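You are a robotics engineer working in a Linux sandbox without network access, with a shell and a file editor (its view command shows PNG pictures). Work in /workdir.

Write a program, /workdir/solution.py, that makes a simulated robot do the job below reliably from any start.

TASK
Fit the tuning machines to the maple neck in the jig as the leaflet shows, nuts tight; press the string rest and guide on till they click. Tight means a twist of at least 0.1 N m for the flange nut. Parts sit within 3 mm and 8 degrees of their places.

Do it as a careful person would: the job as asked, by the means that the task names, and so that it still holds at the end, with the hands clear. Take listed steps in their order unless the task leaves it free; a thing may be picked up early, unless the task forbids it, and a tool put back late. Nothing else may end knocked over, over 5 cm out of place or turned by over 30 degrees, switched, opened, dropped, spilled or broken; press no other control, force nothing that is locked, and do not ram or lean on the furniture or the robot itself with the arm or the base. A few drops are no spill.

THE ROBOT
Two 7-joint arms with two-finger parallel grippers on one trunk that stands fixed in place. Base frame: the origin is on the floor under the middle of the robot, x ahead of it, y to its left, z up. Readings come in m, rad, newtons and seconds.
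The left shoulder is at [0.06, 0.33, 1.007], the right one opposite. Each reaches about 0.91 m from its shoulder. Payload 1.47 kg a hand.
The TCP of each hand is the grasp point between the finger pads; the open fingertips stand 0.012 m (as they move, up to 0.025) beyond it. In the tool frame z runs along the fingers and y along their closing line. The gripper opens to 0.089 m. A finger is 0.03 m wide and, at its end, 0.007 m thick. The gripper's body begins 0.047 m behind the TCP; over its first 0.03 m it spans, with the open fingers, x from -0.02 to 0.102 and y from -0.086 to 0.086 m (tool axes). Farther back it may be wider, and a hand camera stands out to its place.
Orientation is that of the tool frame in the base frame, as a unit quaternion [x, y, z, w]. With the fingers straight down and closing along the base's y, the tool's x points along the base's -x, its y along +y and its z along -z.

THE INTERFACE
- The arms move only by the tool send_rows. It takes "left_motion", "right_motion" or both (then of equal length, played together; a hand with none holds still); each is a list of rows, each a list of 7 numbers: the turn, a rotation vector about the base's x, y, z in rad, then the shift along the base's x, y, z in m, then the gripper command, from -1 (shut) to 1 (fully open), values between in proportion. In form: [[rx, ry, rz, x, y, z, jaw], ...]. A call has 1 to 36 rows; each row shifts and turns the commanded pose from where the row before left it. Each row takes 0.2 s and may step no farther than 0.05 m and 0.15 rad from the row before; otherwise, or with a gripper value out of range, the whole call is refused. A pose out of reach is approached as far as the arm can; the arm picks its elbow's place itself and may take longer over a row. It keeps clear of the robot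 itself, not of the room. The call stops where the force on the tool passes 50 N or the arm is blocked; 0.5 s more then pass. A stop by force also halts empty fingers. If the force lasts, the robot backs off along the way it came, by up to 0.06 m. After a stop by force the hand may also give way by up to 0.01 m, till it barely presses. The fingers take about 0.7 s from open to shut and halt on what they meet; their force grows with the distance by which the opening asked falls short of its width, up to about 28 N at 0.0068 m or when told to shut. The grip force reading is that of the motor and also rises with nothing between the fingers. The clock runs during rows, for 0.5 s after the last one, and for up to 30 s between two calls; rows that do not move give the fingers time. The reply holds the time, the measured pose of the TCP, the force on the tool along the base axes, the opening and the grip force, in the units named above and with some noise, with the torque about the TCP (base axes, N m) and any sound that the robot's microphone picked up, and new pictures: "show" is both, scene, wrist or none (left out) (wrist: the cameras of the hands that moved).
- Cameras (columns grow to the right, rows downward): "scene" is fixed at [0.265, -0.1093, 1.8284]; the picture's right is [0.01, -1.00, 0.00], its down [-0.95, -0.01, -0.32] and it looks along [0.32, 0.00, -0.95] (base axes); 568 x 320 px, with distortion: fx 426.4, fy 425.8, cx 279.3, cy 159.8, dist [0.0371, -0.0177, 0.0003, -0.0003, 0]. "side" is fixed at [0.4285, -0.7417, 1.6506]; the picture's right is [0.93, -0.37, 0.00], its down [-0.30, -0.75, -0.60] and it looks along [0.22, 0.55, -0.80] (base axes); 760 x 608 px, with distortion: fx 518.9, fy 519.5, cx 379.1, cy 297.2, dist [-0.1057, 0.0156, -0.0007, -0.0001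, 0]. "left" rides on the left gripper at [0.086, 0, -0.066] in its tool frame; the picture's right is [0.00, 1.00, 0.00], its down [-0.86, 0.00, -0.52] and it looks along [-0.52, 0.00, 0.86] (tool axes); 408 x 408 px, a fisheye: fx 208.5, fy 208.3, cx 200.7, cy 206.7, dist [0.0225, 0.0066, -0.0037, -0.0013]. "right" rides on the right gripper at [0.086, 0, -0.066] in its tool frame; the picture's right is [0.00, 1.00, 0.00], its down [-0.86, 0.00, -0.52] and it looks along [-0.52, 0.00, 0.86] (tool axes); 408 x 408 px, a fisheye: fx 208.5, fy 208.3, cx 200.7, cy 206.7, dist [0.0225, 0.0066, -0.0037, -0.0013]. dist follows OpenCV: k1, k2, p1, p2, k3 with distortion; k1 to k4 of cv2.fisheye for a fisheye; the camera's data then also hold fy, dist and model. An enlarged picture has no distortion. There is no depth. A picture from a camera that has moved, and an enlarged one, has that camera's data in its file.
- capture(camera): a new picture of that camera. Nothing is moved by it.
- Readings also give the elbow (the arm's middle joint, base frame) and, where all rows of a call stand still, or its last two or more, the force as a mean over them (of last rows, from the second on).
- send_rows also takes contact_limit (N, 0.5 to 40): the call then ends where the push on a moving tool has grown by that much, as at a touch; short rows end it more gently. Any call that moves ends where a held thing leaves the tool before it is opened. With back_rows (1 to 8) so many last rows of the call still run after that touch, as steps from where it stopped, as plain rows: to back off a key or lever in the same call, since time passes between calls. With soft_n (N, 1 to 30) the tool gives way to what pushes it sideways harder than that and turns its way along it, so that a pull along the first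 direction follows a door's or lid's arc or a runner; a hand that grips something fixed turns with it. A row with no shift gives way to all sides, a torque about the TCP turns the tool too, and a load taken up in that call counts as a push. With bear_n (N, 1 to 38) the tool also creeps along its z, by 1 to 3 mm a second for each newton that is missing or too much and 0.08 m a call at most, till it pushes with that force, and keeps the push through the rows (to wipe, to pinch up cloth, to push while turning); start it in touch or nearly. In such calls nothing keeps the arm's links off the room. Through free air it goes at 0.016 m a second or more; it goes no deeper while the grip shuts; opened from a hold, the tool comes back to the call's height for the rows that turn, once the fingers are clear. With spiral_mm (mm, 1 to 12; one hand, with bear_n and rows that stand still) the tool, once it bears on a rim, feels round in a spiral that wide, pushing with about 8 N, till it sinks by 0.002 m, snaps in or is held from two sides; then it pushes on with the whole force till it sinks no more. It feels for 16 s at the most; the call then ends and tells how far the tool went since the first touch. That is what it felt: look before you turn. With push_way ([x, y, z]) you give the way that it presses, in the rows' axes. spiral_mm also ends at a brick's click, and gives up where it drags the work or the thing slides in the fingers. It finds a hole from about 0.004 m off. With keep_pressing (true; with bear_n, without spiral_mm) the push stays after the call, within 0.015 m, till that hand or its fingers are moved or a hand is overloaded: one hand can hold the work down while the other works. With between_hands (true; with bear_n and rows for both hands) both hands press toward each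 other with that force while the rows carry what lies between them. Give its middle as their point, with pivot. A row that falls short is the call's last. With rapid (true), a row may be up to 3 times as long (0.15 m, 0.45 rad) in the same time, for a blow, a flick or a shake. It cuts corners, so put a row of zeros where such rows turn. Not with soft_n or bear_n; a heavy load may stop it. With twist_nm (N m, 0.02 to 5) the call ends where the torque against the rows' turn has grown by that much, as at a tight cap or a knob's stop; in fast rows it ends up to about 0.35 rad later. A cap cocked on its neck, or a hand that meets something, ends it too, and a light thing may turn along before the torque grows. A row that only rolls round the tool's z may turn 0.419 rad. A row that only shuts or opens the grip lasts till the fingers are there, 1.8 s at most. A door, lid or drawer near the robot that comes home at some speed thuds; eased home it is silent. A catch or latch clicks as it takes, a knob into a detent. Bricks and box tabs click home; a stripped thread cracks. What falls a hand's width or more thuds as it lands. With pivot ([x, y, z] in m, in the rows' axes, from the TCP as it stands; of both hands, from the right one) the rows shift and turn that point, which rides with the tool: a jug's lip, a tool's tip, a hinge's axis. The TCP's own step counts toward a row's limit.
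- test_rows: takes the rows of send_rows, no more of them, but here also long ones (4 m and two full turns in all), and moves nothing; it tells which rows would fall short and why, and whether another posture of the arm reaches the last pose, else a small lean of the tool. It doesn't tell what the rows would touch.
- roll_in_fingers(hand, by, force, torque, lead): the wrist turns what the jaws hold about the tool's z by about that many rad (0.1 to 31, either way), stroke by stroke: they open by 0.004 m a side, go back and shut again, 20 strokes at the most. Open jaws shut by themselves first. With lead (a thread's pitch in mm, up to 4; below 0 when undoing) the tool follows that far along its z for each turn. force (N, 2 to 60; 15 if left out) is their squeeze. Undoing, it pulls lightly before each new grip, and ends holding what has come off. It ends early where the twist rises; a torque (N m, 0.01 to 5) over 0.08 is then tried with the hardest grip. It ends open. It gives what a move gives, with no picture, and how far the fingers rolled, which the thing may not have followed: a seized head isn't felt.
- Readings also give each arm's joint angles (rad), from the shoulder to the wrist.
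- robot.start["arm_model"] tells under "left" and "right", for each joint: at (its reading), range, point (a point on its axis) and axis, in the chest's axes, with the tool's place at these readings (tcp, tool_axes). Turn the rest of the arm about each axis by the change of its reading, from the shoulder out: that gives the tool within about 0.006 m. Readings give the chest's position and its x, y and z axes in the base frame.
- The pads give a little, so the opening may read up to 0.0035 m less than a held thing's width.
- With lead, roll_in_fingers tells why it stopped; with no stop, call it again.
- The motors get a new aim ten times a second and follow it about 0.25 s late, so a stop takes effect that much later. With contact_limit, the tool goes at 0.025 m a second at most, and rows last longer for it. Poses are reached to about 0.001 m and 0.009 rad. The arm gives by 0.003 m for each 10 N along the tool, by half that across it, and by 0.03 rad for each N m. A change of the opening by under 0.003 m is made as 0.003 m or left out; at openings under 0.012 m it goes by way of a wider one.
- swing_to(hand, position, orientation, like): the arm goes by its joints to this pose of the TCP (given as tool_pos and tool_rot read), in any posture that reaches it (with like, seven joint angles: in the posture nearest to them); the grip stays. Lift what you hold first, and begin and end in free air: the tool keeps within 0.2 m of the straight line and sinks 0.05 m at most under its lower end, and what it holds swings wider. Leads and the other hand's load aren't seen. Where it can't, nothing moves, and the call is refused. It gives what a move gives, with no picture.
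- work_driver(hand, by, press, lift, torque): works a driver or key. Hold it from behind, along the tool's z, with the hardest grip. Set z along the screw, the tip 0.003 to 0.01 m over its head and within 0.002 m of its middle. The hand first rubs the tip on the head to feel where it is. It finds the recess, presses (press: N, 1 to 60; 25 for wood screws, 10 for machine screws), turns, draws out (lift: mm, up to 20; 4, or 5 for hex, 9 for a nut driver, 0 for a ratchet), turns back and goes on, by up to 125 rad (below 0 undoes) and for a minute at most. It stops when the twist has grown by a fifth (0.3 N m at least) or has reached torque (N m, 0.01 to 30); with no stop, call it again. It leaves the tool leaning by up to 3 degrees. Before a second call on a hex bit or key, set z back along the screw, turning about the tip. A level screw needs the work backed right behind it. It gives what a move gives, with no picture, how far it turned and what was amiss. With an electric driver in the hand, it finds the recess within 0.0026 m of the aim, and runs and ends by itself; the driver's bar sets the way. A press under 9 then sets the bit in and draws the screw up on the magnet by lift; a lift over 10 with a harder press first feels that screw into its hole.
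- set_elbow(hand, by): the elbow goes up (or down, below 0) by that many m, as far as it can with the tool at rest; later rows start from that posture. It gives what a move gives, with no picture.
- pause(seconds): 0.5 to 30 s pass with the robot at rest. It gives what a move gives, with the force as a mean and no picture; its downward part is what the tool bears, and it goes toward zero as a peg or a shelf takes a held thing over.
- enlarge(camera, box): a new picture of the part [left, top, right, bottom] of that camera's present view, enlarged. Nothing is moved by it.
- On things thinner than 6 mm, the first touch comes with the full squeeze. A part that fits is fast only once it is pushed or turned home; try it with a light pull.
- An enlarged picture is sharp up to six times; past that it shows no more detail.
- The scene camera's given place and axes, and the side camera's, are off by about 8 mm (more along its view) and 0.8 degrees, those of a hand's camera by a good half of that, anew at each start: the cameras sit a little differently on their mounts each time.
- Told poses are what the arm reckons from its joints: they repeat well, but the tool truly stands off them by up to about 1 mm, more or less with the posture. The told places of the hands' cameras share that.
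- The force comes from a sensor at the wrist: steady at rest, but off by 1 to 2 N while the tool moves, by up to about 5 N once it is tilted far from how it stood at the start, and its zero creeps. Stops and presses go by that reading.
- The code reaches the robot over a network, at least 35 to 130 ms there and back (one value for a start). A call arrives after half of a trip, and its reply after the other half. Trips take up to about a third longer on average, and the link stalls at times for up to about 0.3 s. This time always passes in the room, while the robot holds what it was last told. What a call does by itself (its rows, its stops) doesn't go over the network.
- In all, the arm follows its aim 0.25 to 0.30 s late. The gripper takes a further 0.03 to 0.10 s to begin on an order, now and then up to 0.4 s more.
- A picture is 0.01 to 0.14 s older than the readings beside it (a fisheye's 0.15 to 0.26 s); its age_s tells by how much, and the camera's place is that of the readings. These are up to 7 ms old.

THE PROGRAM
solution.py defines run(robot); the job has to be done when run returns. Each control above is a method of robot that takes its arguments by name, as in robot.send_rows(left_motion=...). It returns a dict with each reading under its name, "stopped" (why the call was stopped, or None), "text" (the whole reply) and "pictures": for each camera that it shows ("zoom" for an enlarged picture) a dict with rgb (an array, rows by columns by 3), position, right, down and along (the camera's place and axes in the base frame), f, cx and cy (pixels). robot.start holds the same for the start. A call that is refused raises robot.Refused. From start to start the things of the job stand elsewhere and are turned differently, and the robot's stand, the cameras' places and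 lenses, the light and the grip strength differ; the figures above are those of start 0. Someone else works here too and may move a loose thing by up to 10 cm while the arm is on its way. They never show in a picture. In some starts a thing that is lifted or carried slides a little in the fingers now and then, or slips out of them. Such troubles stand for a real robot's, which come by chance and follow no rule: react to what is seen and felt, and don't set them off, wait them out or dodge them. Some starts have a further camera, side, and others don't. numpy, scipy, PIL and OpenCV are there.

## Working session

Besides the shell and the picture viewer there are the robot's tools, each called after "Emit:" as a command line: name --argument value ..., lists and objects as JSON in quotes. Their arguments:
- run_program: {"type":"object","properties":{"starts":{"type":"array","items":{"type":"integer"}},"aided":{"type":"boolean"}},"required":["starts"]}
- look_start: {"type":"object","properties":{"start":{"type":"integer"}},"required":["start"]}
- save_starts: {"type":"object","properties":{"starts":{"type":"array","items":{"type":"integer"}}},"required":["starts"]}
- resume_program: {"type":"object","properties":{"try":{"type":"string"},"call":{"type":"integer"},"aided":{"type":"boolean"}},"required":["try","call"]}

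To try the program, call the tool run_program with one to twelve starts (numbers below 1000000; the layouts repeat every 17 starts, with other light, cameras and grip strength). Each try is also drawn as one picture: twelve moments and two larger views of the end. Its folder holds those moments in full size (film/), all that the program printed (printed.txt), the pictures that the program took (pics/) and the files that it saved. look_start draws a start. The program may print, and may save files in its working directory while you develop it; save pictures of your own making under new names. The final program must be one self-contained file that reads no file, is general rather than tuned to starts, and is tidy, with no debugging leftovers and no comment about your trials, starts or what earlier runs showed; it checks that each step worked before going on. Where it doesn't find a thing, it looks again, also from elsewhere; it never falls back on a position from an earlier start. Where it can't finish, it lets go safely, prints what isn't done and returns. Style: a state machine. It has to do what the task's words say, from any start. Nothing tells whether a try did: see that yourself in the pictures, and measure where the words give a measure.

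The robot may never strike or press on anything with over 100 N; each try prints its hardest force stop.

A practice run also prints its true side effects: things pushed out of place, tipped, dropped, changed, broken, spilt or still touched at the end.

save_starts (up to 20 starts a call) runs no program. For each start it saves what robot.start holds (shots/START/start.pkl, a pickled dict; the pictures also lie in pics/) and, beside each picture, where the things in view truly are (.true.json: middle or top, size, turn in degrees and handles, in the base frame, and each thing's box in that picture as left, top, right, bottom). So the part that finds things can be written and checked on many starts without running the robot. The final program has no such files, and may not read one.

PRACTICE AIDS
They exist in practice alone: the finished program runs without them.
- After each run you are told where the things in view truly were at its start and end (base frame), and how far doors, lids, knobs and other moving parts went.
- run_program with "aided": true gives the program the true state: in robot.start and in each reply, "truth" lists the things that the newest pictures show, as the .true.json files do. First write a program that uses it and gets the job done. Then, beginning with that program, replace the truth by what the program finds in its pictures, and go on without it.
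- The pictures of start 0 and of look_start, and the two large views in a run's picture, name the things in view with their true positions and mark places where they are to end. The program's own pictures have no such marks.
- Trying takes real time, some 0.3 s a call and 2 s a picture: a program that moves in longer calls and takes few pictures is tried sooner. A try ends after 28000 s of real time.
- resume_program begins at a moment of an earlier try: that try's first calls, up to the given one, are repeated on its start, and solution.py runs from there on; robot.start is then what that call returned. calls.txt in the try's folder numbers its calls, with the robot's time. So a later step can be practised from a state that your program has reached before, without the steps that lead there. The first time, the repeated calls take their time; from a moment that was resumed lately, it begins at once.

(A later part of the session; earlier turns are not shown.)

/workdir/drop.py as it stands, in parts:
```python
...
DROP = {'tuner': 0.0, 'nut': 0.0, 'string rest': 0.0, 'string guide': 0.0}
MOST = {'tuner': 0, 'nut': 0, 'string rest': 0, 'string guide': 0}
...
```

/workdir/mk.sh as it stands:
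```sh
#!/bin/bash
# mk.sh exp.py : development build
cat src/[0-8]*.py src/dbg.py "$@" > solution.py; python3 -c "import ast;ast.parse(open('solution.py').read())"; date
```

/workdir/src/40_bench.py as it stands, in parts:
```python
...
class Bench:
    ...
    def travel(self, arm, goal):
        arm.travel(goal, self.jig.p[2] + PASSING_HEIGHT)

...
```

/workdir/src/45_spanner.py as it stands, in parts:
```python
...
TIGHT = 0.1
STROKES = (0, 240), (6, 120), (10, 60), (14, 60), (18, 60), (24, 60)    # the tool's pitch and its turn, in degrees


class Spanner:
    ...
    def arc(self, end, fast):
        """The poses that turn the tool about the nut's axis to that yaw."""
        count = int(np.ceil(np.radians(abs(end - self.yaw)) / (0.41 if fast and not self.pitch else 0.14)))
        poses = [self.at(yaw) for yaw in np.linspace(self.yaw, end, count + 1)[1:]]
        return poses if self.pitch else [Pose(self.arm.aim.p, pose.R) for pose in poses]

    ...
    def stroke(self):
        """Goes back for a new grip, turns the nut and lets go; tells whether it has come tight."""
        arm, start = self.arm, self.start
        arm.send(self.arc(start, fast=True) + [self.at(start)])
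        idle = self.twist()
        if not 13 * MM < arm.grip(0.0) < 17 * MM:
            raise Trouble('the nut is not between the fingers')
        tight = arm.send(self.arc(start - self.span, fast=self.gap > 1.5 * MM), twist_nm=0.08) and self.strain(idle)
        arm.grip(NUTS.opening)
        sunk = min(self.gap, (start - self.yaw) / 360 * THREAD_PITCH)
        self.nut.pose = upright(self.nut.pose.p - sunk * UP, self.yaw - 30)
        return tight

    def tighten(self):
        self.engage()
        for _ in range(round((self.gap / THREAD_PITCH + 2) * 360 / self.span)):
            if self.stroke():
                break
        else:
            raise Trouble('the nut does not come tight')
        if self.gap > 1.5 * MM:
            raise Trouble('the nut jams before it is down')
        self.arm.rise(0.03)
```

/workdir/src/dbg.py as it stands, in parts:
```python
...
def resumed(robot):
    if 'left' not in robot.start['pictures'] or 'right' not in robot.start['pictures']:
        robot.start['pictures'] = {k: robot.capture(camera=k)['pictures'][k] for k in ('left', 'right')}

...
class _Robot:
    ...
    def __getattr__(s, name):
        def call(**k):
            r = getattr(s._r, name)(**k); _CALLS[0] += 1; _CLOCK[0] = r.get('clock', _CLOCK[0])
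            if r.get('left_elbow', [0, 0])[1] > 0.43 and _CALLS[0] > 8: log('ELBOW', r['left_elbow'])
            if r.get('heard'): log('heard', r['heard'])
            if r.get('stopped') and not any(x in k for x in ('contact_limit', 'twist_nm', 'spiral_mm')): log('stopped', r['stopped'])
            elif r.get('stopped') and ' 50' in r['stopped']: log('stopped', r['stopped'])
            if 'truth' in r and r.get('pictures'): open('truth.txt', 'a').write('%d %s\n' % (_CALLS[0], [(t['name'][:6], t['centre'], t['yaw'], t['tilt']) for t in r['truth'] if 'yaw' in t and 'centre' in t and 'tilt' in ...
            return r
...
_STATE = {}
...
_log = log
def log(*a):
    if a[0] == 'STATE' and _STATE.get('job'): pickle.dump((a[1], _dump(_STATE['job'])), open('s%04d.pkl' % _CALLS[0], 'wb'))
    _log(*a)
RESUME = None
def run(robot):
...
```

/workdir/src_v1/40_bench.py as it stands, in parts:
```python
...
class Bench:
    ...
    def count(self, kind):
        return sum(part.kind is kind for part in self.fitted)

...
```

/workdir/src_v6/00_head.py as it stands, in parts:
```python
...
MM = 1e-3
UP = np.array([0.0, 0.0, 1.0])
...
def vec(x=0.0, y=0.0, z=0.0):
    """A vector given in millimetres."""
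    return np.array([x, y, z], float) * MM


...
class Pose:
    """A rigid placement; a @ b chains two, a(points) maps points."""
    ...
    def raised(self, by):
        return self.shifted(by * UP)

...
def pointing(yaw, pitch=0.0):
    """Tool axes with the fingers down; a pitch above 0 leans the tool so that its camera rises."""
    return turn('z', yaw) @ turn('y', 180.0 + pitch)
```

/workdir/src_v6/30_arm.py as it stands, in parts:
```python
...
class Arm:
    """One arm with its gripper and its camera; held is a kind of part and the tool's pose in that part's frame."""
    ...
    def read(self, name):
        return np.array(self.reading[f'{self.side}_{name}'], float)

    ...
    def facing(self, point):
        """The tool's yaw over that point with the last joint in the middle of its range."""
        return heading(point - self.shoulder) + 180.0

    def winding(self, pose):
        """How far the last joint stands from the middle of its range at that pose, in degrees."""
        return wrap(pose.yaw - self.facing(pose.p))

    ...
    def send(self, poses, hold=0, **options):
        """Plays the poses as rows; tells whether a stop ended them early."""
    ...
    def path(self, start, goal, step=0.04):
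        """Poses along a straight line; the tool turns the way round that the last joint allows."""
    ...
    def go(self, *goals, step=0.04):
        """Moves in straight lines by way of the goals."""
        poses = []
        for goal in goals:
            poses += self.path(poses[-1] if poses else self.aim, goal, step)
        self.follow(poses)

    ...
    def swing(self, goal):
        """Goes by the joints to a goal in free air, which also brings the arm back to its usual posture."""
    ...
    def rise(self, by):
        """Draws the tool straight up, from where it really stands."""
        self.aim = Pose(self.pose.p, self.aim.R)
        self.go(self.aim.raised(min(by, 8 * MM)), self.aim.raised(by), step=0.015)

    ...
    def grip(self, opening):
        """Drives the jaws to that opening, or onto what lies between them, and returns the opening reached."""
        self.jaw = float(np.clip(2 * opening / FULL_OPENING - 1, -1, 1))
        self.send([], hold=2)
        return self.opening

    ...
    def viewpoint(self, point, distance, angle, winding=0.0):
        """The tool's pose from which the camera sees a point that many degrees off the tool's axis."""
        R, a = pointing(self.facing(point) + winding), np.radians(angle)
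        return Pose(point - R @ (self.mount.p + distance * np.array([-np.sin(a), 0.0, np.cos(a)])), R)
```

```bash
cd /workdir; cat > /tmp/e.py <<'E'
def run(robot):
    arm = Arm(robot, 'left'); right = Arm(robot, 'right')
    right.go(Pose(right.shoulder + vec(340, 0, 80), pointing(180)))
    arm.grip(0.02)
    def el(t): print(t, '%.2f(%d)' % (arm.read('elbow')[1], np.degrees(arm.read('joint angles')[6])), end=' | ')
    for x, y, last in ((0.496, 0.1, -150), (0.489, 0.049, -168)):
        spot = np.array([x, y, 0.84])
        goal = arm.viewpoint(np.array([x - 0.031, y + 0.195, 0.759]), 0.30, 8)
        for variant in 0, 1:
            arm.swing(goal); f = arm.facing(spot)
            arm.travel(Pose(spot, pointing(f)), 0.87); now = 0
            for w in (last + 260, last + 20) * 6 + (last,):
                arm.send([Pose(spot, pointing(f + a)) for a in np.linspace(now, w, 13)[1:]]); now = w
            el('%d v%d strokes' % (last, variant))
            arm.rise(0.03); el('rise')
            start = arm.aim.raised(0.884 - arm.aim.p[2])
            if variant:
                start = Pose(start.p, pointing(f)); arm.travel(start, 0.87); el('unwound')
            poses = arm.path(start, goal)
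            arm.travel(poses[len(poses) // 2], 0.87); el('half')
            arm.swing(goal); el('swung'); print()
E
./mk.sh /tmp/e.py
```

```text
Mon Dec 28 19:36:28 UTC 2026
```

Emit:
run_program --starts '[2]' --aided true

```text
start 2: the program ran to its end; ended at 241 s after 84 calls; force stops 0; side effects: none; picture: runs/047_start2/film.png
truly, at the start (base frame, m): tuning machine middle [0.552, 0.377, 0.781], turned -84.0 degrees; tuning machine middle [0.553, 0.326, 0.781], turned 3.0 degrees; tuning machine middle [0.552, 0.24, 0.781], turned -87.0 degrees; tuning machine middle [0.478, 0.361, 0.781], turned 22.0 degrees; tuning machine middle [0.491, 0.257, 0.781], turned 23.0 degrees; tuning machine middle [0.508, 0.185, 0.781], turned 108.0 degrees; maple neck middle [0.387, -0.173, 0.784], turned -90.0 degrees; flange nut middle [0.363, 0.414, 0.763], turned -3.0 degrees; flange nut middle [0.413, 0.344, 0.763], turned -73.0 degrees; flange nut middle [0.413, 0.298, 0.763], turned -56.0 degrees; flange nut middle [0.367, 0.37, 0.763], turned -39.0 degrees; flange nut middle [0.367, 0.324, 0.763], turned -22.0 degrees; flange nut middle [0.348, 0.265, 0.763], turned -25.0 degrees; bone string rest middle [0.417, 0.225, 0.762], turned 36.0 degrees; string guide middle [0.555, 0.19, 0.765], turned 4.0 degrees; neck kit board middle [0.465, -0.04, 0.76], turned -90.0 degrees
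truly, at the end (base frame, m): tuning machine middle [0.552, 0.377, 0.781], turned -84.0 degrees; tuning machine middle [0.553, 0.326, 0.781], turned 3.0 degrees; tuning machine middle [0.552, 0.24, 0.781], turned -87.0 degrees; tuning machine middle [0.478, 0.361, 0.781], turned 22.0 degrees; tuning machine middle [0.491, 0.257, 0.781], turned 23.0 degrees; tuning machine middle [0.508, 0.185, 0.781], turned 108.0 degrees; maple neck middle [0.387, -0.173, 0.784], turned -90.0 degrees; flange nut middle [0.363, 0.414, 0.763], turned -3.0 degrees; flange nut middle [0.413, 0.344, 0.763], turned -73.0 degrees; flange nut middle [0.413, 0.298, 0.763], turned -56.0 degrees; flange nut middle [0.367, 0.37, 0.763], turned -39.0 degrees; flange nut middle [0.367, 0.324, 0.763], turned -22.0 degrees; flange nut middle [0.348, 0.265, 0.763], turned -25.0 degrees; bone string rest middle [0.417, 0.225, 0.762], turned 36.0 degrees; string guide middle [0.555, 0.19, 0.765], turned 4.0 degrees; label cassette middle [0.67, 0.32, 0.774], turned -90.0 degrees
-150 v0 strokes 0.31(-140) | rise 0.31(-142) | half 0.31(-73) | swung 0.34(0) | 
-150 v1 strokes 0.31(-140) | rise 0.31(-142) | unwound 0.30(2) | half 0.32(0) | swung 0.34(0) | 
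-168 v0 strokes 0.30(-156) | rise 0.30(-158) | half 0.31(-81) | swung 0.34(0) | 
-168 v1 strokes 0.30(-156) | rise 0.30(-157) | unwound 0.28(3) | half 0.32(0) | swung 0.34(0) |
```

```bash
cd /workdir; cat > /tmp/e.py <<'E'
def run(robot):
    arm = Arm(robot, 'left'); right = Arm(robot, 'right')
    right.go(Pose(right.shoulder + vec(340, 0, 80), pointing(180)))
    arm.grip(0.02)
    def el(t): print(t, '%.2f' % arm.read('elbow')[1], np.degrees(arm.read('joint angles')).round().astype(int).tolist())
    goal = arm.viewpoint(np.array([0.465, 0.295, 0.759]), 0.30, 8)
    arm.swing(goal)
    for x, y in ((0.544, 0.02), (0.496, 0.02), (0.544, 0.06), (0.496, 0.06), (0.544, 0.1), (0.496, 0.1)):
        spot = np.array([x, y, 0.832]); f = arm.facing(spot)
        arm.travel(Pose(spot + 0.025 * UP, pointing(f)), 0.87); arm.go(Pose(spot, pointing(f))); now = 0
        for w in (120, -120) * 9:
            arm.send([Pose(spot, pointing(f + a)) for a in np.linspace(now, w, 12)[1:]], **({'twist_nm': 0.08} if w < 0 else {})); now = w
        el('%.3f %.2f' % (x, y)); arm.rise(0.03)
    start = arm.aim.raised(0.884 - arm.aim.p[2]); poses = arm.path(start, goal)
    arm.travel(poses[len(poses) // 2], 0.87); el('half')
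    arm.swing(goal); el('swung')
E
./mk.sh /tmp/e.py
```

```text
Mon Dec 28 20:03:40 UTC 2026
```

Emit:
run_program --starts '[2]' --aided true

```text
start 2: the program ran to its end; ended at 401 s after 133 calls; force stops 0; side effects: none; picture: runs/048_start2/film.png
truly, at the start (base frame, m): tuning machine middle [0.552, 0.377, 0.781], turned -84.0 degrees; tuning machine middle [0.553, 0.326, 0.781], turned 3.0 degrees; tuning machine middle [0.552, 0.24, 0.781], turned -87.0 degrees; tuning machine middle [0.478, 0.361, 0.781], turned 22.0 degrees; tuning machine middle [0.491, 0.257, 0.781], turned 23.0 degrees; tuning machine middle [0.508, 0.185, 0.781], turned 108.0 degrees; maple neck middle [0.387, -0.173, 0.784], turned -90.0 degrees; flange nut middle [0.363, 0.414, 0.763], turned -3.0 degrees; flange nut middle [0.413, 0.344, 0.763], turned -73.0 degrees; flange nut middle [0.413, 0.298, 0.763], turned -56.0 degrees; flange nut middle [0.367, 0.37, 0.763], turned -39.0 degrees; flange nut middle [0.367, 0.324, 0.763], turned -22.0 degrees; flange nut middle [0.348, 0.265, 0.763], turned -25.0 degrees; bone string rest middle [0.417, 0.225, 0.762], turned 36.0 degrees; string guide middle [0.555, 0.19, 0.765], turned 4.0 degrees; neck kit board middle [0.465, -0.04, 0.76], turned -90.0 degrees
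truly, at the end (base frame, m): tuning machine middle [0.552, 0.377, 0.781], turned -84.0 degrees; tuning machine middle [0.553, 0.326, 0.781], turned 3.0 degrees; tuning machine middle [0.552, 0.24, 0.781], turned -87.0 degrees; tuning machine middle [0.478, 0.361, 0.781], turned 22.0 degrees; tuning machine middle [0.491, 0.257, 0.781], turned 23.0 degrees; tuning machine middle [0.508, 0.185, 0.781], turned 108.0 degrees; maple neck middle [0.387, -0.173, 0.784], turned -90.0 degrees; flange nut middle [0.363, 0.414, 0.763], turned -3.0 degrees; flange nut middle [0.413, 0.344, 0.763], turned -73.0 degrees; flange nut middle [0.413, 0.298, 0.763], turned -56.0 degrees; flange nut middle [0.367, 0.37, 0.763], turned -39.0 degrees; flange nut middle [0.367, 0.324, 0.763], turned -22.0 degrees; flange nut middle [0.348, 0.265, 0.763], turned -25.0 degrees; bone string rest middle [0.417, 0.225, 0.762], turned 36.0 degrees; string guide middle [0.555, 0.19, 0.765], turned 4.0 degrees; label cassette middle [0.67, 0.32, 0.774], turned -90.0 degrees
0.544 0.02 0.29 [4, 33, 33, 101, -22, 53, -106]
0.496 0.02 0.29 [1, 27, 38, 111, -22, 49, -105]
0.544 0.06 0.31 [-3, 30, 36, 106, -22, 51, -105]
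0.496 0.06 0.31 [-6, 23, 40, 117, -21, 47, -105]
0.544 0.10 0.33 [-11, 28, 40, 111, -23, 49, -105]
0.496 0.10 0.33 [-12, 20, 42, 122, -19, 45, -107]
half 0.29 [-24, -12, 39, 131, 9, 59, -59]
swung 0.33 [5, -22, 0, 135, 0, 67, 0]
```

```bash
cd /workdir; cat > /tmp/e.py <<'E'
def run(robot):
    r = robot.start
    print('at resume', r['left_elbow'], np.degrees(r['left_joint angles']).round().tolist(), r['left_tool_pos'])
    if 'arm_model' not in r:
        print(sorted(r))
    resumed(robot)
    arm = Arm(robot, 'left')
    def el(t): print(t, arm.read('elbow').round(2).tolist(), np.degrees(arm.read('joint angles')).round().astype(int).tolist(), 'winding %.0f' % arm.winding(arm.pose))
    el('start')
    goal = Pose([0.4228, 0.2522, 0.9932], pointing(168))
    start = Pose([*arm.aim.p[:2], 0.884], pointing(arm.facing(arm.aim.p)))
    arm.travel(start, 0.87); el('unwound')
    poses = arm.path(start, goal)
    arm.travel(poses[len(poses) // 2], 0.87); el('half')
    arm.swing(goal); el('swung')
E
./mk.sh /tmp/e.py
```

```text
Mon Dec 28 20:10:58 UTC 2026
```

Emit:
resume_program --try "045_start157" --call 880 --aided true

```text
start 157: the program ran to its end; ended at 1744 s after 6 calls; force stops 0; side effects: none; picture: runs/049_start157/film.png
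truly, at the start (base frame, m): tuning machine middle [0.552, 0.326, 0.781], turned -84.0 degrees; tuning machine middle [0.552, 0.255, 0.781], turned -98.0 degrees; tuning machine middle [0.567, 0.192, 0.781], turned 122.0 degrees; tuning machine middle [0.486, 0.314, 0.781], turned 115.0 degrees; tuning machine middle [0.482, 0.239, 0.781], turned -81.0 degrees; tuning machine middle [0.448, 0.179, 0.781], turned 31.0 degrees; maple neck middle [0.387, -0.223, 0.784], turned -90.0 degrees; flange nut middle [0.331, 0.35, 0.763], turned 151.0 degrees; flange nut middle [0.413, 0.294, 0.763], turned -73.0 degrees; flange nut middle [0.413, 0.248, 0.763], turned -56.0 degrees; flange nut middle [0.357, 0.314, 0.763], turned 54.0 degrees; flange nut middle [0.367, 0.274, 0.763], turned -22.0 degrees; flange nut middle [0.367, 0.228, 0.763], turned -5.0 degrees; bone string rest middle [0.352, 0.125, 0.762], turned 9.0 degrees; string guide middle [0.505, 0.184, 0.765], turned 20.0 degrees; parcel middle [0.642, 0.47, 0.785], turned -90.0 degrees
truly, at the end (base frame, m): tuning machine middle [0.553, 0.05, 0.796], turned -92.0 degrees; tuning machine middle [0.554, -0.03, 0.796], turned -92.0 degrees; tuning machine middle [0.475, 0.05, 0.796], turned 88.0 degrees; tuning machine middle [0.476, -0.03, 0.796], turned 89.0 degrees; tuning machine middle [0.554, 0.01, 0.796], turned -92.0 degrees; tuning machine middle [0.476, 0.01, 0.796], turned 88.0 degrees; maple neck middle [0.516, -0.223, 0.799], turned -89.0 degrees; flange nut middle [0.49, 0.05, 0.804], turned 74.0 degrees; flange nut middle [0.539, 0.011, 0.804], turned -136.0 degrees; flange nut middle [0.539, -0.029, 0.804], turned -73.0 degrees; flange nut middle [0.538, 0.051, 0.804], turned -19.0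 degrees; flange nut middle [0.491, -0.03, 0.804], turned -86.0 degrees; flange nut middle [0.491, 0.01, 0.804], turned -74.0 degrees; bone string rest middle [0.351, 0.125, 0.762], turned 8.0 degrees; string guide middle [0.504, 0.184, 0.765], turned 20.0 degrees; label cassette middle [0.67, 0.27, 0.774], turned -90.0 degrees
at resume [0.2962, 0.424, 1.1618] [-34.0, 57.0, 84.0, 111.0, -60.0, 74.0, -128.0] [0.4891, 0.0488, 0.8584]
start [0.3, 0.42, 1.16] [-34, 57, 84, 111, -60, 74, -128] winding -166
unwound [0.22, 0.36, 1.25] [-25, 29, 66, 113, -30, 58, 21] winding 0
half [0.12, 0.41, 1.29] [-84, 21, 112, 127, -22, 62, 19] winding 2
swung [0.01, 0.34, 1.3] [12, -20, 0, 133, 0, 67, 0] winding 0
```

```bash
cd /workdir; python3 - <<'E'
def rep(a,b):
    global s
    assert s.count(a)==1,(s.count(a),a); s=s.replace(a,b)
p='src/45_spanner.py'; s=open(p).read()
rep("""# the tool's pitch and its turn, in degrees
""","""# the tool's pitch and its turn, in degrees
LAST_STROKES = 120    # their turn keeps the wrist off the ends of its range under load
""")
rep("""        arm, start = self.arm, self.start
""","""        fast = self.gap > 1.2 * MM
        self.span = self.span if fast else min(self.span, LAST_STROKES)
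        arm, start = self.arm, self.start
""")
rep("self.arc(start - self.span, fast=self.gap > 1.5 * MM)","self.arc(start - self.span, fast)")
rep("* 360 / self.span)):","* 360 / min(self.span, LAST_STROKES))):")
open(p,'w').write(s)
p='src/dbg.py'; s=open(p).read()
rep("""            if r.get('heard'):""","""            if 'left_elbow' in r: _STATE['el'] = max(_STATE.get('el', 0), r['left_elbow'][1]); _STATE['er'] = max(_STATE.get('er', 0), -r['right_elbow'][1])
            if r.get('heard'):""")
rep("""    _log(*a)
RESUME""","""    if a[0] == 'STATE': a = (*a, '| elbows before', _STATE.pop('el', 0.0), _STATE.pop('er', 0.0))
    _log(*a)
RESUME""")
open(p,'w').write(s)
E
cat > /tmp/x.py <<'E'
END_AT, LIMIT, HIGH, TIGHTEN = None, 4200, 0.3, 6
DROP['tuner'], MOST['tuner'] = 0.2, 1
DROP['nut'], MOST['nut'] = 0.3, 1
DROP['string guide'], MOST['string guide'] = 0.9, 1
DROP['string rest'], MOST['string rest'] = 0.7, 1
E
./mk.sh drop.py /tmp/x.py
```

```text
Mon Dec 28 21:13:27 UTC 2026
```

Emit:
run_program --starts '[170,172,174,175,177,178,180,181,184,185]' --aided true

```text
start 170: the program ran to its end; ended at 3508 s after 2001 calls; force stops 0; side effects: none; picture: runs/050_start170/film.png
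truly, at the start (base frame, m): tuning machine middle [0.752, 0.276, 0.781], turned -84.0 degrees; tuning machine middle [0.752, 0.205, 0.781], turned -98.0 degrees; tuning machine middle [0.752, 0.139, 0.781], turned -87.0 degrees; tuning machine middle [0.669, 0.271, 0.781], turned -165.0 degrees; tuning machine middle [0.682, 0.189, 0.781], turned -81.0 degrees; tuning machine middle [0.666, 0.127, 0.781], turned 145.0 degrees; maple neck middle [0.587, -0.273, 0.784], turned -90.0 degrees; flange nut middle [0.613, 0.29, 0.763], turned -90.0 degrees; flange nut middle [0.613, 0.244, 0.763], turned -73.0 degrees; flange nut middle [0.613, 0.198, 0.763], turned -56.0 degrees; flange nut middle [0.567, 0.27, 0.763], turned -39.0 degrees; flange nut middle [0.554, 0.227, 0.763], turned 79.0 degrees; flange nut middle [0.587, 0.153, 0.763], turned -38.0 degrees; bone string rest middle [0.531, 0.172, 0.762], turned 152.0 degrees; string guide middle [0.596, 0.111, 0.765], turned -173.0 degrees; neck kit board middle [0.665, -0.14, 0.76], turned -90.0 degrees
truly, at the end (base frame, m): tuning machine middle [0.76, -0.043, 0.796], turned -93.0 degrees; tuning machine middle [0.682, -0.001, 0.796], turned 88.0 degrees; tuning machine middle [0.76, -0.083, 0.796], turned -93.0 degrees; tuning machine middle [0.682, -0.041, 0.796], turned 87.0 degrees; tuning machine middle [0.76, -0.003, 0.796], turned -93.0 degrees; tuning machine middle [0.682, -0.081, 0.796], turned 87.0 degrees; maple neck middle [0.72, -0.275, 0.799], turned -90.0 degrees; flange nut middle [0.697, -0.042, 0.804], turned 165.0 degrees; flange nut middle [0.697, -0.082, 0.804], turned -104.0 degrees; flange nut middle [0.745, -0.042, 0.804], turned -61.0 degrees; flange nut middle [0.745, -0.002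, 0.804], turned -46.0 degrees; flange nut middle [0.745, -0.082, 0.804], turned 114.0 degrees; flange nut middle [0.697, -0.002, 0.804], turned -173.0 degrees; bone string rest middle [0.634, -0.125, 0.762], turned 157.0 degrees; string guide middle [0.596, 0.11, 0.765], turned -173.0 degrees; red electric guitar middle [0.21, 0.521, 1.641], turned 0.0 degrees
seat_tuner: dropped the tuner
set_nut: dropped the nut
take_nut: the nut is not between the fingers
adjust_rest: dropped the string rest
take_rest: the string rest is not between the fingers
take_rest: the string rest is not between the fingers
take_rest: the string rest is not between the fingers
take_rest: the string rest cannot be got at
take_rest: the string rest is not between the fingers
take_rest: something is in the way of the right hand
take_rest: the string rest is not between the fingers
take_rest: the string rest is not between the fingers
take_rest: the string rest is not between the fingers
take_rest: the string rest is not between the fingers
take_rest: the string rest is not between the fingers
take_rest: the string rest cannot be got at
take_rest: the string rest is not between the fingers
take_rest: the string rest is not between the fingers
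take_rest: the string rest is not between the fingers
Not done: string rest clicked in (1), string guide clicked on (1)

start 172: the program ran to its end; ended at 2586 s after 1273 calls; force stops 0; side effects: none; picture: runs/050_start172/film.png
truly, at the start (base frame, m): tuning machine middle [0.552, 0.377, 0.781], turned -84.0 degrees; tuning machine middle [0.553, 0.326, 0.781], turned 3.0 degrees; tuning machine middle [0.552, 0.24, 0.781], turned -87.0 degrees; tuning machine middle [0.478, 0.361, 0.781], turned 22.0 degrees; tuning machine middle [0.491, 0.257, 0.781], turned 23.0 degrees; tuning machine middle [0.508, 0.185, 0.781], turned 108.0 degrees; maple neck middle [0.387, -0.173, 0.784], turned -90.0 degrees; flange nut middle [0.363, 0.414, 0.763], turned -3.0 degrees; flange nut middle [0.413, 0.344, 0.763], turned -73.0 degrees; flange nut middle [0.413, 0.298, 0.763], turned -56.0 degrees; flange nut middle [0.367, 0.37, 0.763], turned -39.0 degrees; flange nut middle [0.367, 0.324, 0.763], turned -22.0 degrees; flange nut middle [0.348, 0.265, 0.763], turned -25.0 degrees; bone string rest middle [0.417, 0.225, 0.762], turned 36.0 degrees; string guide middle [0.555, 0.19, 0.765], turned 4.0 degrees; neck kit board middle [0.465, -0.04, 0.76], turned -90.0 degrees
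truly, at the end (base frame, m): tuning machine middle [0.559, 0.06, 0.796], turned -92.0 degrees; tuning machine middle [0.559, 0.1, 0.796], turned -92.0 degrees; tuning machine middle [0.481, 0.101, 0.796], turned 87.0 degrees; tuning machine middle [0.481, 0.061, 0.796], turned 87.0 degrees; tuning machine middle [0.559, 0.02, 0.796], turned -92.0 degrees; tuning machine middle [0.481, 0.021, 0.796], turned 87.0 degrees; maple neck middle [0.521, -0.173, 0.799], turned -90.0 degrees; flange nut middle [0.496, 0.06, 0.804], turned -107.0 degrees; flange nut middle [0.496, 0.1, 0.804], turned 161.0 degrees; flange nut middle [0.544, 0.101, 0.804], turned -84.0 degrees; flange nut middle [0.544, 0.061, 0.804], turned -81.0 degrees; flange nut middle [0.496, 0.02, 0.804], turned -75.0 degrees; flange nut middle [0.544, 0.021, 0.804], turned -76.0 degrees; bone string rest middle [0.52, -0.038, 0.812], turned 90.0 degrees; string guide middle [0.52, -0.007, 0.806], turned 149.0 degrees; neck leaflet middle [0.679, -0.265, 0.893], turned -90.0 degrees
seat_tuner: dropped the tuner
set_nut: dropped the nut
take_nut: the nut has slipped out of the fingers
pass_rest: dropped the string rest
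Done

start 174: the program ran to its end; ended at 2323 s after 1187 calls; force stops 0; side effects: none; picture: runs/050_start174/film.png
truly, at the start (base frame, m): tuning machine middle [0.552, 0.326, 0.781], turned -84.0 degrees; tuning machine middle [0.552, 0.255, 0.781], turned -98.0 degrees; tuning machine middle [0.567, 0.192, 0.781], turned 122.0 degrees; tuning machine middle [0.486, 0.314, 0.781], turned 115.0 degrees; tuning machine middle [0.482, 0.239, 0.781], turned -81.0 degrees; tuning machine middle [0.448, 0.179, 0.781], turned 31.0 degrees; maple neck middle [0.387, -0.223, 0.784], turned -90.0 degrees; flange nut middle [0.331, 0.35, 0.763], turned 151.0 degrees; flange nut middle [0.413, 0.294, 0.763], turned -73.0 degrees; flange nut middle [0.413, 0.248, 0.763], turned -56.0 degrees; flange nut middle [0.357, 0.314, 0.763], turned 54.0 degrees; flange nut middle [0.367, 0.274, 0.763], turned -22.0 degrees; flange nut middle [0.367, 0.228, 0.763], turned -5.0 degrees; bone string rest middle [0.352, 0.125, 0.762], turned 9.0 degrees; string guide middle [0.505, 0.184, 0.765], turned 20.0 degrees; neck kit board middle [0.465, -0.09, 0.76], turned -90.0 degrees
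truly, at the end (base frame, m): tuning machine middle [0.561, 0.049, 0.796], turned -91.0 degrees; tuning machine middle [0.561, -0.031, 0.796], turned -92.0 degrees; tuning machine middle [0.483, 0.05, 0.796], turned 88.0 degrees; tuning machine middle [0.483, -0.03, 0.796], turned 87.0 degrees; tuning machine middle [0.561, 0.009, 0.796], turned -93.0 degrees; tuning machine middle [0.483, 0.01, 0.796], turned 87.0 degrees; maple neck middle [0.522, -0.224, 0.799], turned -90.0 degrees; flange nut middle [0.498, 0.049, 0.804], turned 70.0 degrees; flange nut middle [0.546, 0.009, 0.804], turned -140.0 degrees; flange nut middle [0.546, -0.031, 0.804], turned -79.0 degrees; flange nut middle [0.546, 0.049, 0.804], turned 121.0 degrees; flange nut middle [0.498, 0.009, 0.804], turned -78.0 degrees; flange nut middle [0.498, -0.031, 0.804], turned -48.0 degrees; bone string rest middle [0.522, -0.089, 0.812], turned 90.0 degrees; string guide middle [0.522, -0.058, 0.806], turned -85.0 degrees; neck jig middle [0.521, -0.221, 0.776], turned -90.0 degrees
set_nut: dropped the nut
pass_rest: dropped the string rest
set_guide: dropped the string guide
Done

start 175: the program ran to its end; ended at 2860 s after 1476 calls; force stops 0; side effects: none; picture: runs/050_start175/film.png
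truly, at the start (base frame, m): tuning machine middle [0.602, 0.326, 0.781], turned -84.0 degrees; tuning machine middle [0.605, 0.273, 0.781], turned 175.0 degrees; tuning machine middle [0.602, 0.19, 0.781], turned -87.0 degrees; tuning machine middle [0.532, 0.304, 0.781], turned -94.0 degrees; tuning machine middle [0.528, 0.235, 0.781], turned 35.0 degrees; tuning machine middle [0.513, 0.142, 0.781], turned 45.0 degrees; maple neck middle [0.437, -0.223, 0.784], turned -90.0 degrees; flange nut middle [0.463, 0.34, 0.763], turned -90.0 degrees; flange nut middle [0.463, 0.294, 0.763], turned -73.0 degrees; flange nut middle [0.468, 0.215, 0.763], turned -177.0 degrees; flange nut middle [0.417, 0.32, 0.763], turned -39.0 degrees; flange nut middle [0.417, 0.274, 0.763], turned -22.0 degrees; flange nut middle [0.417, 0.228, 0.763], turned -5.0 degrees; bone string rest middle [0.396, 0.128, 0.762], turned -174.0 degrees; string guide middle [0.437, 0.182, 0.765], turned -90.0 degrees; neck kit board middle [0.515, -0.09, 0.76], turned -90.0 degrees
truly, at the end (base frame, m): tuning machine middle [0.61, 0.049, 0.796], turned -92.0 degrees; tuning machine middle [0.532, -0.03, 0.796], turned 88.0 degrees; tuning machine middle [0.61, -0.031, 0.796], turned -93.0 degrees; tuning machine middle [0.61, 0.009, 0.796], turned -93.0 degrees; tuning machine middle [0.532, 0.01, 0.796], turned 87.0 degrees; tuning machine middle [0.532, 0.05, 0.796], turned 87.0 degrees; maple neck middle [0.571, -0.223, 0.799], turned -90.0 degrees; flange nut middle [0.547, -0.03, 0.804], turned -169.0 degrees; flange nut middle [0.595, 0.01, 0.804], turned -135.0 degrees; flange nut middle [0.595, -0.03, 0.804], turned 159.0 degrees; flange nut middle [0.595, 0.05, 0.804], turned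 -93.0 degrees; flange nut middle [0.547, 0.01, 0.804], turned -78.0 degrees; flange nut middle [0.547, 0.05, 0.804], turned -50.0 degrees; bone string rest middle [0.571, -0.088, 0.812], turned 90.0 degrees; string guide middle [0.571, -0.057, 0.806], turned 69.0 degrees; neck jig middle [0.57, -0.22, 0.776], turned -90.0 degrees
adjust_rest: dropped the string rest
set_guide: dropped the string guide
take_guide: no string guide is to be seen
take_guide: the string guide is not where it seemed to be
Done

start 177: the program ran to its end; ended at 3122 s after 1532 calls; force stops 0; side effects: none; picture: runs/050_start177/film.png
truly, at the start (base frame, m): tuning machine middle [0.652, 0.276, 0.781], turned -84.0 degrees; tuning machine middle [0.675, 0.231, 0.781], turned -110.0 degrees; tuning machine middle [0.652, 0.14, 0.781], turned -87.0 degrees; tuning machine middle [0.585, 0.255, 0.781], turned 173.0 degrees; tuning machine middle [0.61, 0.19, 0.781], turned 103.0 degrees; tuning machine middle [0.55, 0.079, 0.781], turned -68.0 degrees; maple neck middle [0.487, -0.273, 0.784], turned -90.0 degrees; flange nut middle [0.519, 0.311, 0.763], turned 86.0 degrees; flange nut middle [0.548, 0.209, 0.763], turned -176.0 degrees; flange nut middle [0.513, 0.198, 0.763], turned -56.0 degrees; flange nut middle [0.467, 0.27, 0.763], turned -39.0 degrees; flange nut middle [0.467, 0.224, 0.763], turned -22.0 degrees; flange nut middle [0.467, 0.178, 0.763], turned -5.0 degrees; bone string rest middle [0.694, 0.091, 0.762], turned 35.0 degrees; string guide middle [0.487, 0.11, 0.765], turned 111.0 degrees; neck kit board middle [0.565, -0.14, 0.76], turned -90.0 degrees
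truly, at the end (base frame, m): tuning machine middle [0.661, 0.0, 0.796], turned -91.0 degrees; tuning machine middle [0.661, -0.041, 0.796], turned -92.0 degrees; tuning machine middle [0.661, -0.081, 0.796], turned -92.0 degrees; tuning machine middle [0.583, -0.039, 0.796], turned 88.0 degrees; tuning machine middle [0.583, -0.08, 0.796], turned 88.0 degrees; tuning machine middle [0.583, 0.001, 0.796], turned 88.0 degrees; maple neck middle [0.622, -0.273, 0.799], turned -90.0 degrees; flange nut middle [0.598, 0.0, 0.804], turned -46.0 degrees; flange nut middle [0.646, -0.08, 0.804], turned -167.0 degrees; flange nut middle [0.598, -0.08, 0.804], turned -76.0 degrees; flange nut middle [0.646, -0.04, 0.804], turned -16.0 degrees; flange nut middle [0.598, -0.04, 0.804], turned -76.0 degrees; flange nut middle [0.646, 0.0, 0.804], turned -46.0 degrees; bone string rest middle [0.622, -0.138, 0.812], turned 90.0 degrees; string guide middle [0.622, -0.107, 0.806], turned 11.0 degrees; neck jig middle [0.621, -0.27, 0.776], turned -90.0 degrees
seat_tuner: dropped the tuner
set_nut: dropped the nut
adjust_rest: dropped the string rest
set_guide: dropped the string guide
take_guide: the string guide is not where it seemed to be
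Done

start 178: the program ran to its end; ended at 2832 s after 1396 calls; force stops 0; side effects: none; picture: runs/050_start178/film.png
truly, at the start (base frame, m): tuning machine middle [0.647, 0.276, 0.781], turned 125.0 degrees; tuning machine middle [0.652, 0.217, 0.781], turned 63.0 degrees; tuning machine middle [0.642, 0.142, 0.781], turned 45.0 degrees; tuning machine middle [0.582, 0.254, 0.781], turned -94.0 degrees; tuning machine middle [0.584, 0.135, 0.781], turned -176.0 degrees; tuning machine middle [0.533, 0.129, 0.781], turned 128.0 degrees; maple neck middle [0.487, -0.273, 0.784], turned -90.0 degrees; flange nut middle [0.45, 0.317, 0.763], turned -153.0 degrees; flange nut middle [0.531, 0.18, 0.763], turned -91.0 degrees; flange nut middle [0.485, 0.178, 0.763], turned 52.0 degrees; flange nut middle [0.467, 0.27, 0.763], turned -39.0 degrees; flange nut middle [0.467, 0.224, 0.763], turned -22.0 degrees; flange nut middle [0.448, 0.167, 0.763], turned 125.0 degrees; bone string rest middle [0.435, 0.124, 0.762], turned 136.0 degrees; string guide middle [0.618, 0.069, 0.765], turned -72.0 degrees; neck kit board middle [0.565, -0.14, 0.76], turned -90.0 degrees
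truly, at the end (base frame, m): tuning machine middle [0.581, -0.04, 0.796], turned 87.0 degrees; tuning machine middle [0.659, -0.001, 0.796], turned -93.0 degrees; tuning machine middle [0.581, 0.0, 0.796], turned 87.0 degrees; tuning machine middle [0.659, -0.081, 0.796], turned -92.0 degrees; tuning machine middle [0.659, -0.041, 0.796], turned -93.0 degrees; tuning machine middle [0.581, -0.08, 0.796], turned 87.0 degrees; maple neck middle [0.62, -0.274, 0.799], turned -90.0 degrees; flange nut middle [0.596, 0.0, 0.804], turned 133.0 degrees; flange nut middle [0.644, -0.08, 0.804], turned -160.0 degrees; flange nut middle [0.596, -0.08, 0.804], turned -19.0 degrees; flange nut middle [0.644, -0.04, 0.804], turned -49.0 degrees; flange nut middle [0.596, -0.04, 0.804], turned -80.0 degrees; flange nut middle [0.644, 0.0, 0.804], turned 99.0 degrees; bone string rest middle [0.62, -0.139, 0.812], turned 90.0 degrees; string guide middle [0.62, -0.108, 0.806], turned -88.0 degrees; neck jig middle [0.62, -0.27, 0.776], turned -90.0 degrees
seat_tuner: dropped the tuner
seat_tuner: the tuner does not go into its nest
seat_tuner: the tuner does not go into its nest
seat_tuner: the tuner has slipped out of the fingers
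seat_tuner: the tuner has slipped out of the fingers
set_nut: dropped the nut
take_nut: the nut has slipped out of the fingers
take_nut: the nut is not between the fingers
pass_rest: dropped the string rest
set_guide: dropped the string guide
take_guide: the string guide is not where it seemed to be
Done

start 180: the program ran to its end; ended at 3240 s after 1661 calls; force stops 0; side effects: none; picture: runs/050_start180/film.png
truly, at the start (base frame, m): tuning machine middle [0.619, 0.363, 0.781], turned 170.0 degrees; tuning machine middle [0.618, 0.301, 0.781], turned 176.0 degrees; tuning machine middle [0.602, 0.24, 0.781], turned -87.0 degrees; tuning machine middle [0.532, 0.354, 0.781], turned -94.0 degrees; tuning machine middle [0.563, 0.303, 0.781], turned -12.0 degrees; tuning machine middle [0.393, 0.257, 0.781], turned -127.0 degrees; maple neck middle [0.437, -0.173, 0.784], turned -90.0 degrees; flange nut middle [0.517, 0.405, 0.763], turned 29.0 degrees; flange nut middle [0.463, 0.344, 0.763], turned -73.0 degrees; flange nut middle [0.463, 0.298, 0.763], turned -56.0 degrees; flange nut middle [0.417, 0.37, 0.763], turned -39.0 degrees; flange nut middle [0.417, 0.324, 0.763], turned -22.0 degrees; flange nut middle [0.449, 0.249, 0.763], turned 142.0 degrees; bone string rest middle [0.465, 0.173, 0.762], turned 175.0 degrees; string guide middle [0.541, 0.172, 0.765], turned -85.0 degrees; neck kit board middle [0.515, -0.04, 0.76], turned -90.0 degrees
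truly, at the end (base frame, m): tuning machine middle [0.534, 0.009, 0.796], turned 88.0 degrees; tuning machine middle [0.612, 0.089, 0.796], turned -92.0 degrees; tuning machine middle [0.612, 0.049, 0.796], turned -92.0 degrees; tuning machine middle [0.534, 0.089, 0.796], turned 88.0 degrees; tuning machine middle [0.613, 0.009, 0.796], turned -91.0 degrees; tuning machine middle [0.534, 0.049, 0.796], turned 88.0 degrees; maple neck middle [0.574, -0.184, 0.799], turned -90.0 degrees; flange nut middle [0.549, 0.089, 0.804], turned -46.0 degrees; flange nut middle [0.549, 0.009, 0.804], turned -136.0 degrees; flange nut middle [0.597, 0.049, 0.804], turned -74.0 degrees; flange nut middle [0.597, 0.089, 0.804], turned -139.0 degrees; flange nut middle [0.549, 0.049, 0.804], turned -79.0 degrees; flange nut middle [0.598, 0.009, 0.804], turned 104.0 degrees; bone string rest middle [0.476, 0.186, 0.765], turned 135.0 degrees; string guide middle [0.543, 0.161, 0.765], turned -85.0 degrees; neck jig middle [0.574, -0.181, 0.776], turned -90.0 degrees
seat_tuner: dropped the tuner
set_nut: dropped the nut
set_nut: the nut has slipped out of the fingers
set_nut: the nut has slipped out of the fingers
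adjust_rest: dropped the string rest
take_rest: something is in the way of the left hand
take_rest: something is in the way of the left hand
take_rest: something is in the way of the left hand
take_rest: something is in the way of the left hand
take_rest: something is in the way of the left hand
take_rest: something is in the way of the left hand
take_rest: something is in the way of the left hand
take_rest: something is in the way of the left hand
Not done: string rest clicked in (1), string guide clicked on (1)

start 181: the program ran to its end; ended at 2958 s after 1377 calls; force stops 0; side effects: none; picture: runs/050_start181/film.png
truly, at the start (base frame, m): tuning machine middle [0.652, 0.326, 0.781], turned -84.0 degrees; tuning machine middle [0.665, 0.271, 0.781], turned -171.0 degrees; tuning machine middle [0.652, 0.19, 0.781], turned -87.0 degrees; tuning machine middle [0.596, 0.328, 0.781], turned 1.0 degrees; tuning machine middle [0.553, 0.299, 0.781], turned -12.0 degrees; tuning machine middle [0.582, 0.167, 0.781], turned -96.0 degrees; maple neck middle [0.487, -0.223, 0.784], turned -90.0 degrees; flange nut middle [0.71, 0.337, 0.754], turned 169.0 degrees; flange nut middle [0.599, 0.258, 0.763], turned 171.0 degrees; flange nut middle [0.513, 0.248, 0.763], turned -56.0 degrees; flange nut middle [0.467, 0.32, 0.763], turned -39.0 degrees; flange nut middle [0.467, 0.274, 0.763], turned -22.0 degrees; flange nut middle [0.498, 0.212, 0.763], turned 175.0 degrees; bone string rest middle [0.453, 0.146, 0.762], turned 1.0 degrees; string guide middle [0.65, 0.128, 0.765], turned -120.0 degrees; neck kit board middle [0.565, -0.09, 0.76], turned -90.0 degrees
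truly, at the end (base frame, m): tuning machine middle [0.581, 0.011, 0.796], turned 88.0 degrees; tuning machine middle [0.581, -0.029, 0.796], turned 88.0 degrees; tuning machine middle [0.581, 0.051, 0.796], turned 89.0 degrees; tuning machine middle [0.659, 0.05, 0.796], turned -92.0 degrees; tuning machine middle [0.659, 0.01, 0.796], turned -92.0 degrees; tuning machine middle [0.659, -0.03, 0.796], turned -92.0 degrees; maple neck middle [0.62, -0.223, 0.799], turned -90.0 degrees; flange nut middle [0.596, 0.051, 0.804], turned 11.0 degrees; flange nut middle [0.596, 0.01, 0.804], turned 42.0 degrees; flange nut middle [0.644, 0.05, 0.804], turned -77.0 degrees; flange nut middle [0.644, 0.01, 0.804], turned -76.0 degrees; flange nut middle [0.596, -0.03, 0.804], turned -82.0 degrees; flange nut middle [0.644, -0.03, 0.804], turned 162.0 degrees; bone string rest middle [0.62, -0.088, 0.812], turned 90.0 degrees; string guide middle [0.62, -0.057, 0.806], turned -40.0 degrees; neck jig middle [0.62, -0.22, 0.776], turned -90.0 degrees
seat_tuner: dropped the tuner
seat_tuner: the tuner does not go into its nest
set_nut: dropped the nut
take_nut: the nut is not between the fingers
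set_nut: the nut has slipped out of the fingers
take_nut: something is in the way of the left hand
take_nut: something is in the way of the left hand
take_nut: something is in the way of the left hand
pass_rest: dropped the string rest
set_guide: dropped the string guide
Done

start 184: the program ran to its end; ended at 2321 s after 1166 calls; force stops 2, the hardest at 50 N; side effects: none; picture: runs/050_start184/film.png
truly, at the start (base frame, m): tuning machine middle [0.594, 0.286, 0.781], turned 7.0 degrees; tuning machine middle [0.602, 0.205, 0.781], turned -98.0 degrees; tuning machine middle [0.602, 0.14, 0.781], turned -87.0 degrees; tuning machine middle [0.532, 0.254, 0.781], turned -94.0 degrees; tuning machine middle [0.532, 0.189, 0.781], turned -81.0 degrees; tuning machine middle [0.532, 0.117, 0.781], turned -96.0 degrees; maple neck middle [0.437, -0.273, 0.784], turned -90.0 degrees; flange nut middle [0.558, 0.293, 0.763], turned 172.0 degrees; flange nut middle [0.463, 0.244, 0.763], turned -73.0 degrees; flange nut middle [0.45, 0.162, 0.763], turned -164.0 degrees; flange nut middle [0.397, 0.281, 0.763], turned -153.0 degrees; flange nut middle [0.417, 0.224, 0.763], turned -22.0 degrees; flange nut middle [0.417, 0.178, 0.763], turned -5.0 degrees; bone string rest middle [0.399, 0.122, 0.762], turned 17.0 degrees; string guide middle [0.465, 0.114, 0.765], turned 16.0 degrees; neck kit board middle [0.515, -0.14, 0.76], turned -90.0 degrees
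truly, at the end (base frame, m): tuning machine middle [0.532, -0.04, 0.796], turned 87.0 degrees; tuning machine middle [0.532, -0.08, 0.796], turned 87.0 degrees; tuning machine middle [0.61, -0.082, 0.796], turned -93.0 degrees; tuning machine middle [0.532, 0.0, 0.796], turned 87.0 degrees; tuning machine middle [0.61, -0.002, 0.796], turned -93.0 degrees; tuning machine middle [0.61, -0.042, 0.796], turned -93.0 degrees; maple neck middle [0.571, -0.274, 0.799], turned -90.0 degrees; flange nut middle [0.547, -0.001, 0.804], turned 163.0 degrees; flange nut middle [0.595, -0.081, 0.804], turned -154.0 degrees; flange nut middle [0.547, -0.081, 0.804], turned 151.0 degrees; flange nut middle [0.595, -0.001, 0.804], turned 161.0 degrees; flange nut middle [0.595, -0.041, 0.804], turned -75.0 degrees; flange nut middle [0.547, -0.041, 0.804], turned -48.0 degrees; bone string rest middle [0.572, -0.139, 0.812], turned 90.0 degrees; string guide middle [0.572, -0.108, 0.806], turned -144.0 degrees; neck jig middle [0.571, -0.271, 0.776], turned -90.0 degrees
take_nut: the nut is not between the fingers
set_nut: dropped the nut
set_guide: dropped the string guide
Done

start 185: the program ran to its end; ended at 2659 s after 1359 calls; force stops 0; side effects: none; picture: runs/050_start185/film.png
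truly, at the start (base frame, m): tuning machine middle [0.702, 0.326, 0.781], turned -84.0 degrees; tuning machine middle [0.702, 0.255, 0.781], turned -98.0 degrees; tuning machine middle [0.702, 0.189, 0.781], turned -87.0 degrees; tuning machine middle [0.632, 0.304, 0.781], turned -94.0 degrees; tuning machine middle [0.632, 0.239, 0.781], turned -81.0 degrees; tuning machine middle [0.648, 0.143, 0.781], turned -83.0 degrees; maple neck middle [0.537, -0.223, 0.784], turned -90.0 degrees; flange nut middle [0.494, 0.38, 0.754], turned -47.0 degrees; flange nut middle [0.573, 0.19, 0.763], turned 51.0 degrees; flange nut middle [0.568, 0.279, 0.763], turned -42.0 degrees; flange nut middle [0.502, 0.216, 0.763], turned 55.0 degrees; flange nut middle [0.517, 0.274, 0.763], turned -22.0 degrees; flange nut middle [0.571, 0.243, 0.763], turned 179.0 degrees; bone string rest middle [0.729, 0.128, 0.762], turned -93.0 degrees; string guide middle [0.554, 0.11, 0.765], turned -1.0 degrees; neck kit board middle [0.615, -0.09, 0.76], turned -90.0 degrees
truly, at the end (base frame, m): tuning machine middle [0.631, -0.03, 0.796], turned 87.0 degrees; tuning machine middle [0.709, -0.031, 0.796], turned -93.0 degrees; tuning machine middle [0.709, 0.009, 0.796], turned -92.0 degrees; tuning machine middle [0.631, 0.01, 0.796], turned 87.0 degrees; tuning machine middle [0.709, 0.049, 0.796], turned -93.0 degrees; tuning machine middle [0.631, 0.05, 0.796], turned 87.0 degrees; maple neck middle [0.671, -0.224, 0.799], turned -90.0 degrees; flange nut middle [0.646, 0.01, 0.804], turned -79.0 degrees; flange nut middle [0.694, -0.03, 0.804], turned 73.0 degrees; flange nut middle [0.646, 0.05, 0.804], turned -19.0 degrees; flange nut middle [0.694, 0.05, 0.804], turned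 42.0 degrees; flange nut middle [0.646, -0.03, 0.804], turned -80.0 degrees; flange nut middle [0.694, 0.01, 0.804], turned -170.0 degrees; bone string rest middle [0.671, -0.089, 0.812], turned 90.0 degrees; string guide middle [0.671, -0.058, 0.806], turned 153.0 degrees; neck jig middle [0.67, -0.22, 0.776], turned -90.0 degrees
seat_tuner: dropped the tuner
set_nut: dropped the nut
adjust_rest: dropped the string rest
set_guide: dropped the string guide
take_guide: the string guide is not where it seemed to be
take_guide: the string guide is not where it seemed to be
Done
```

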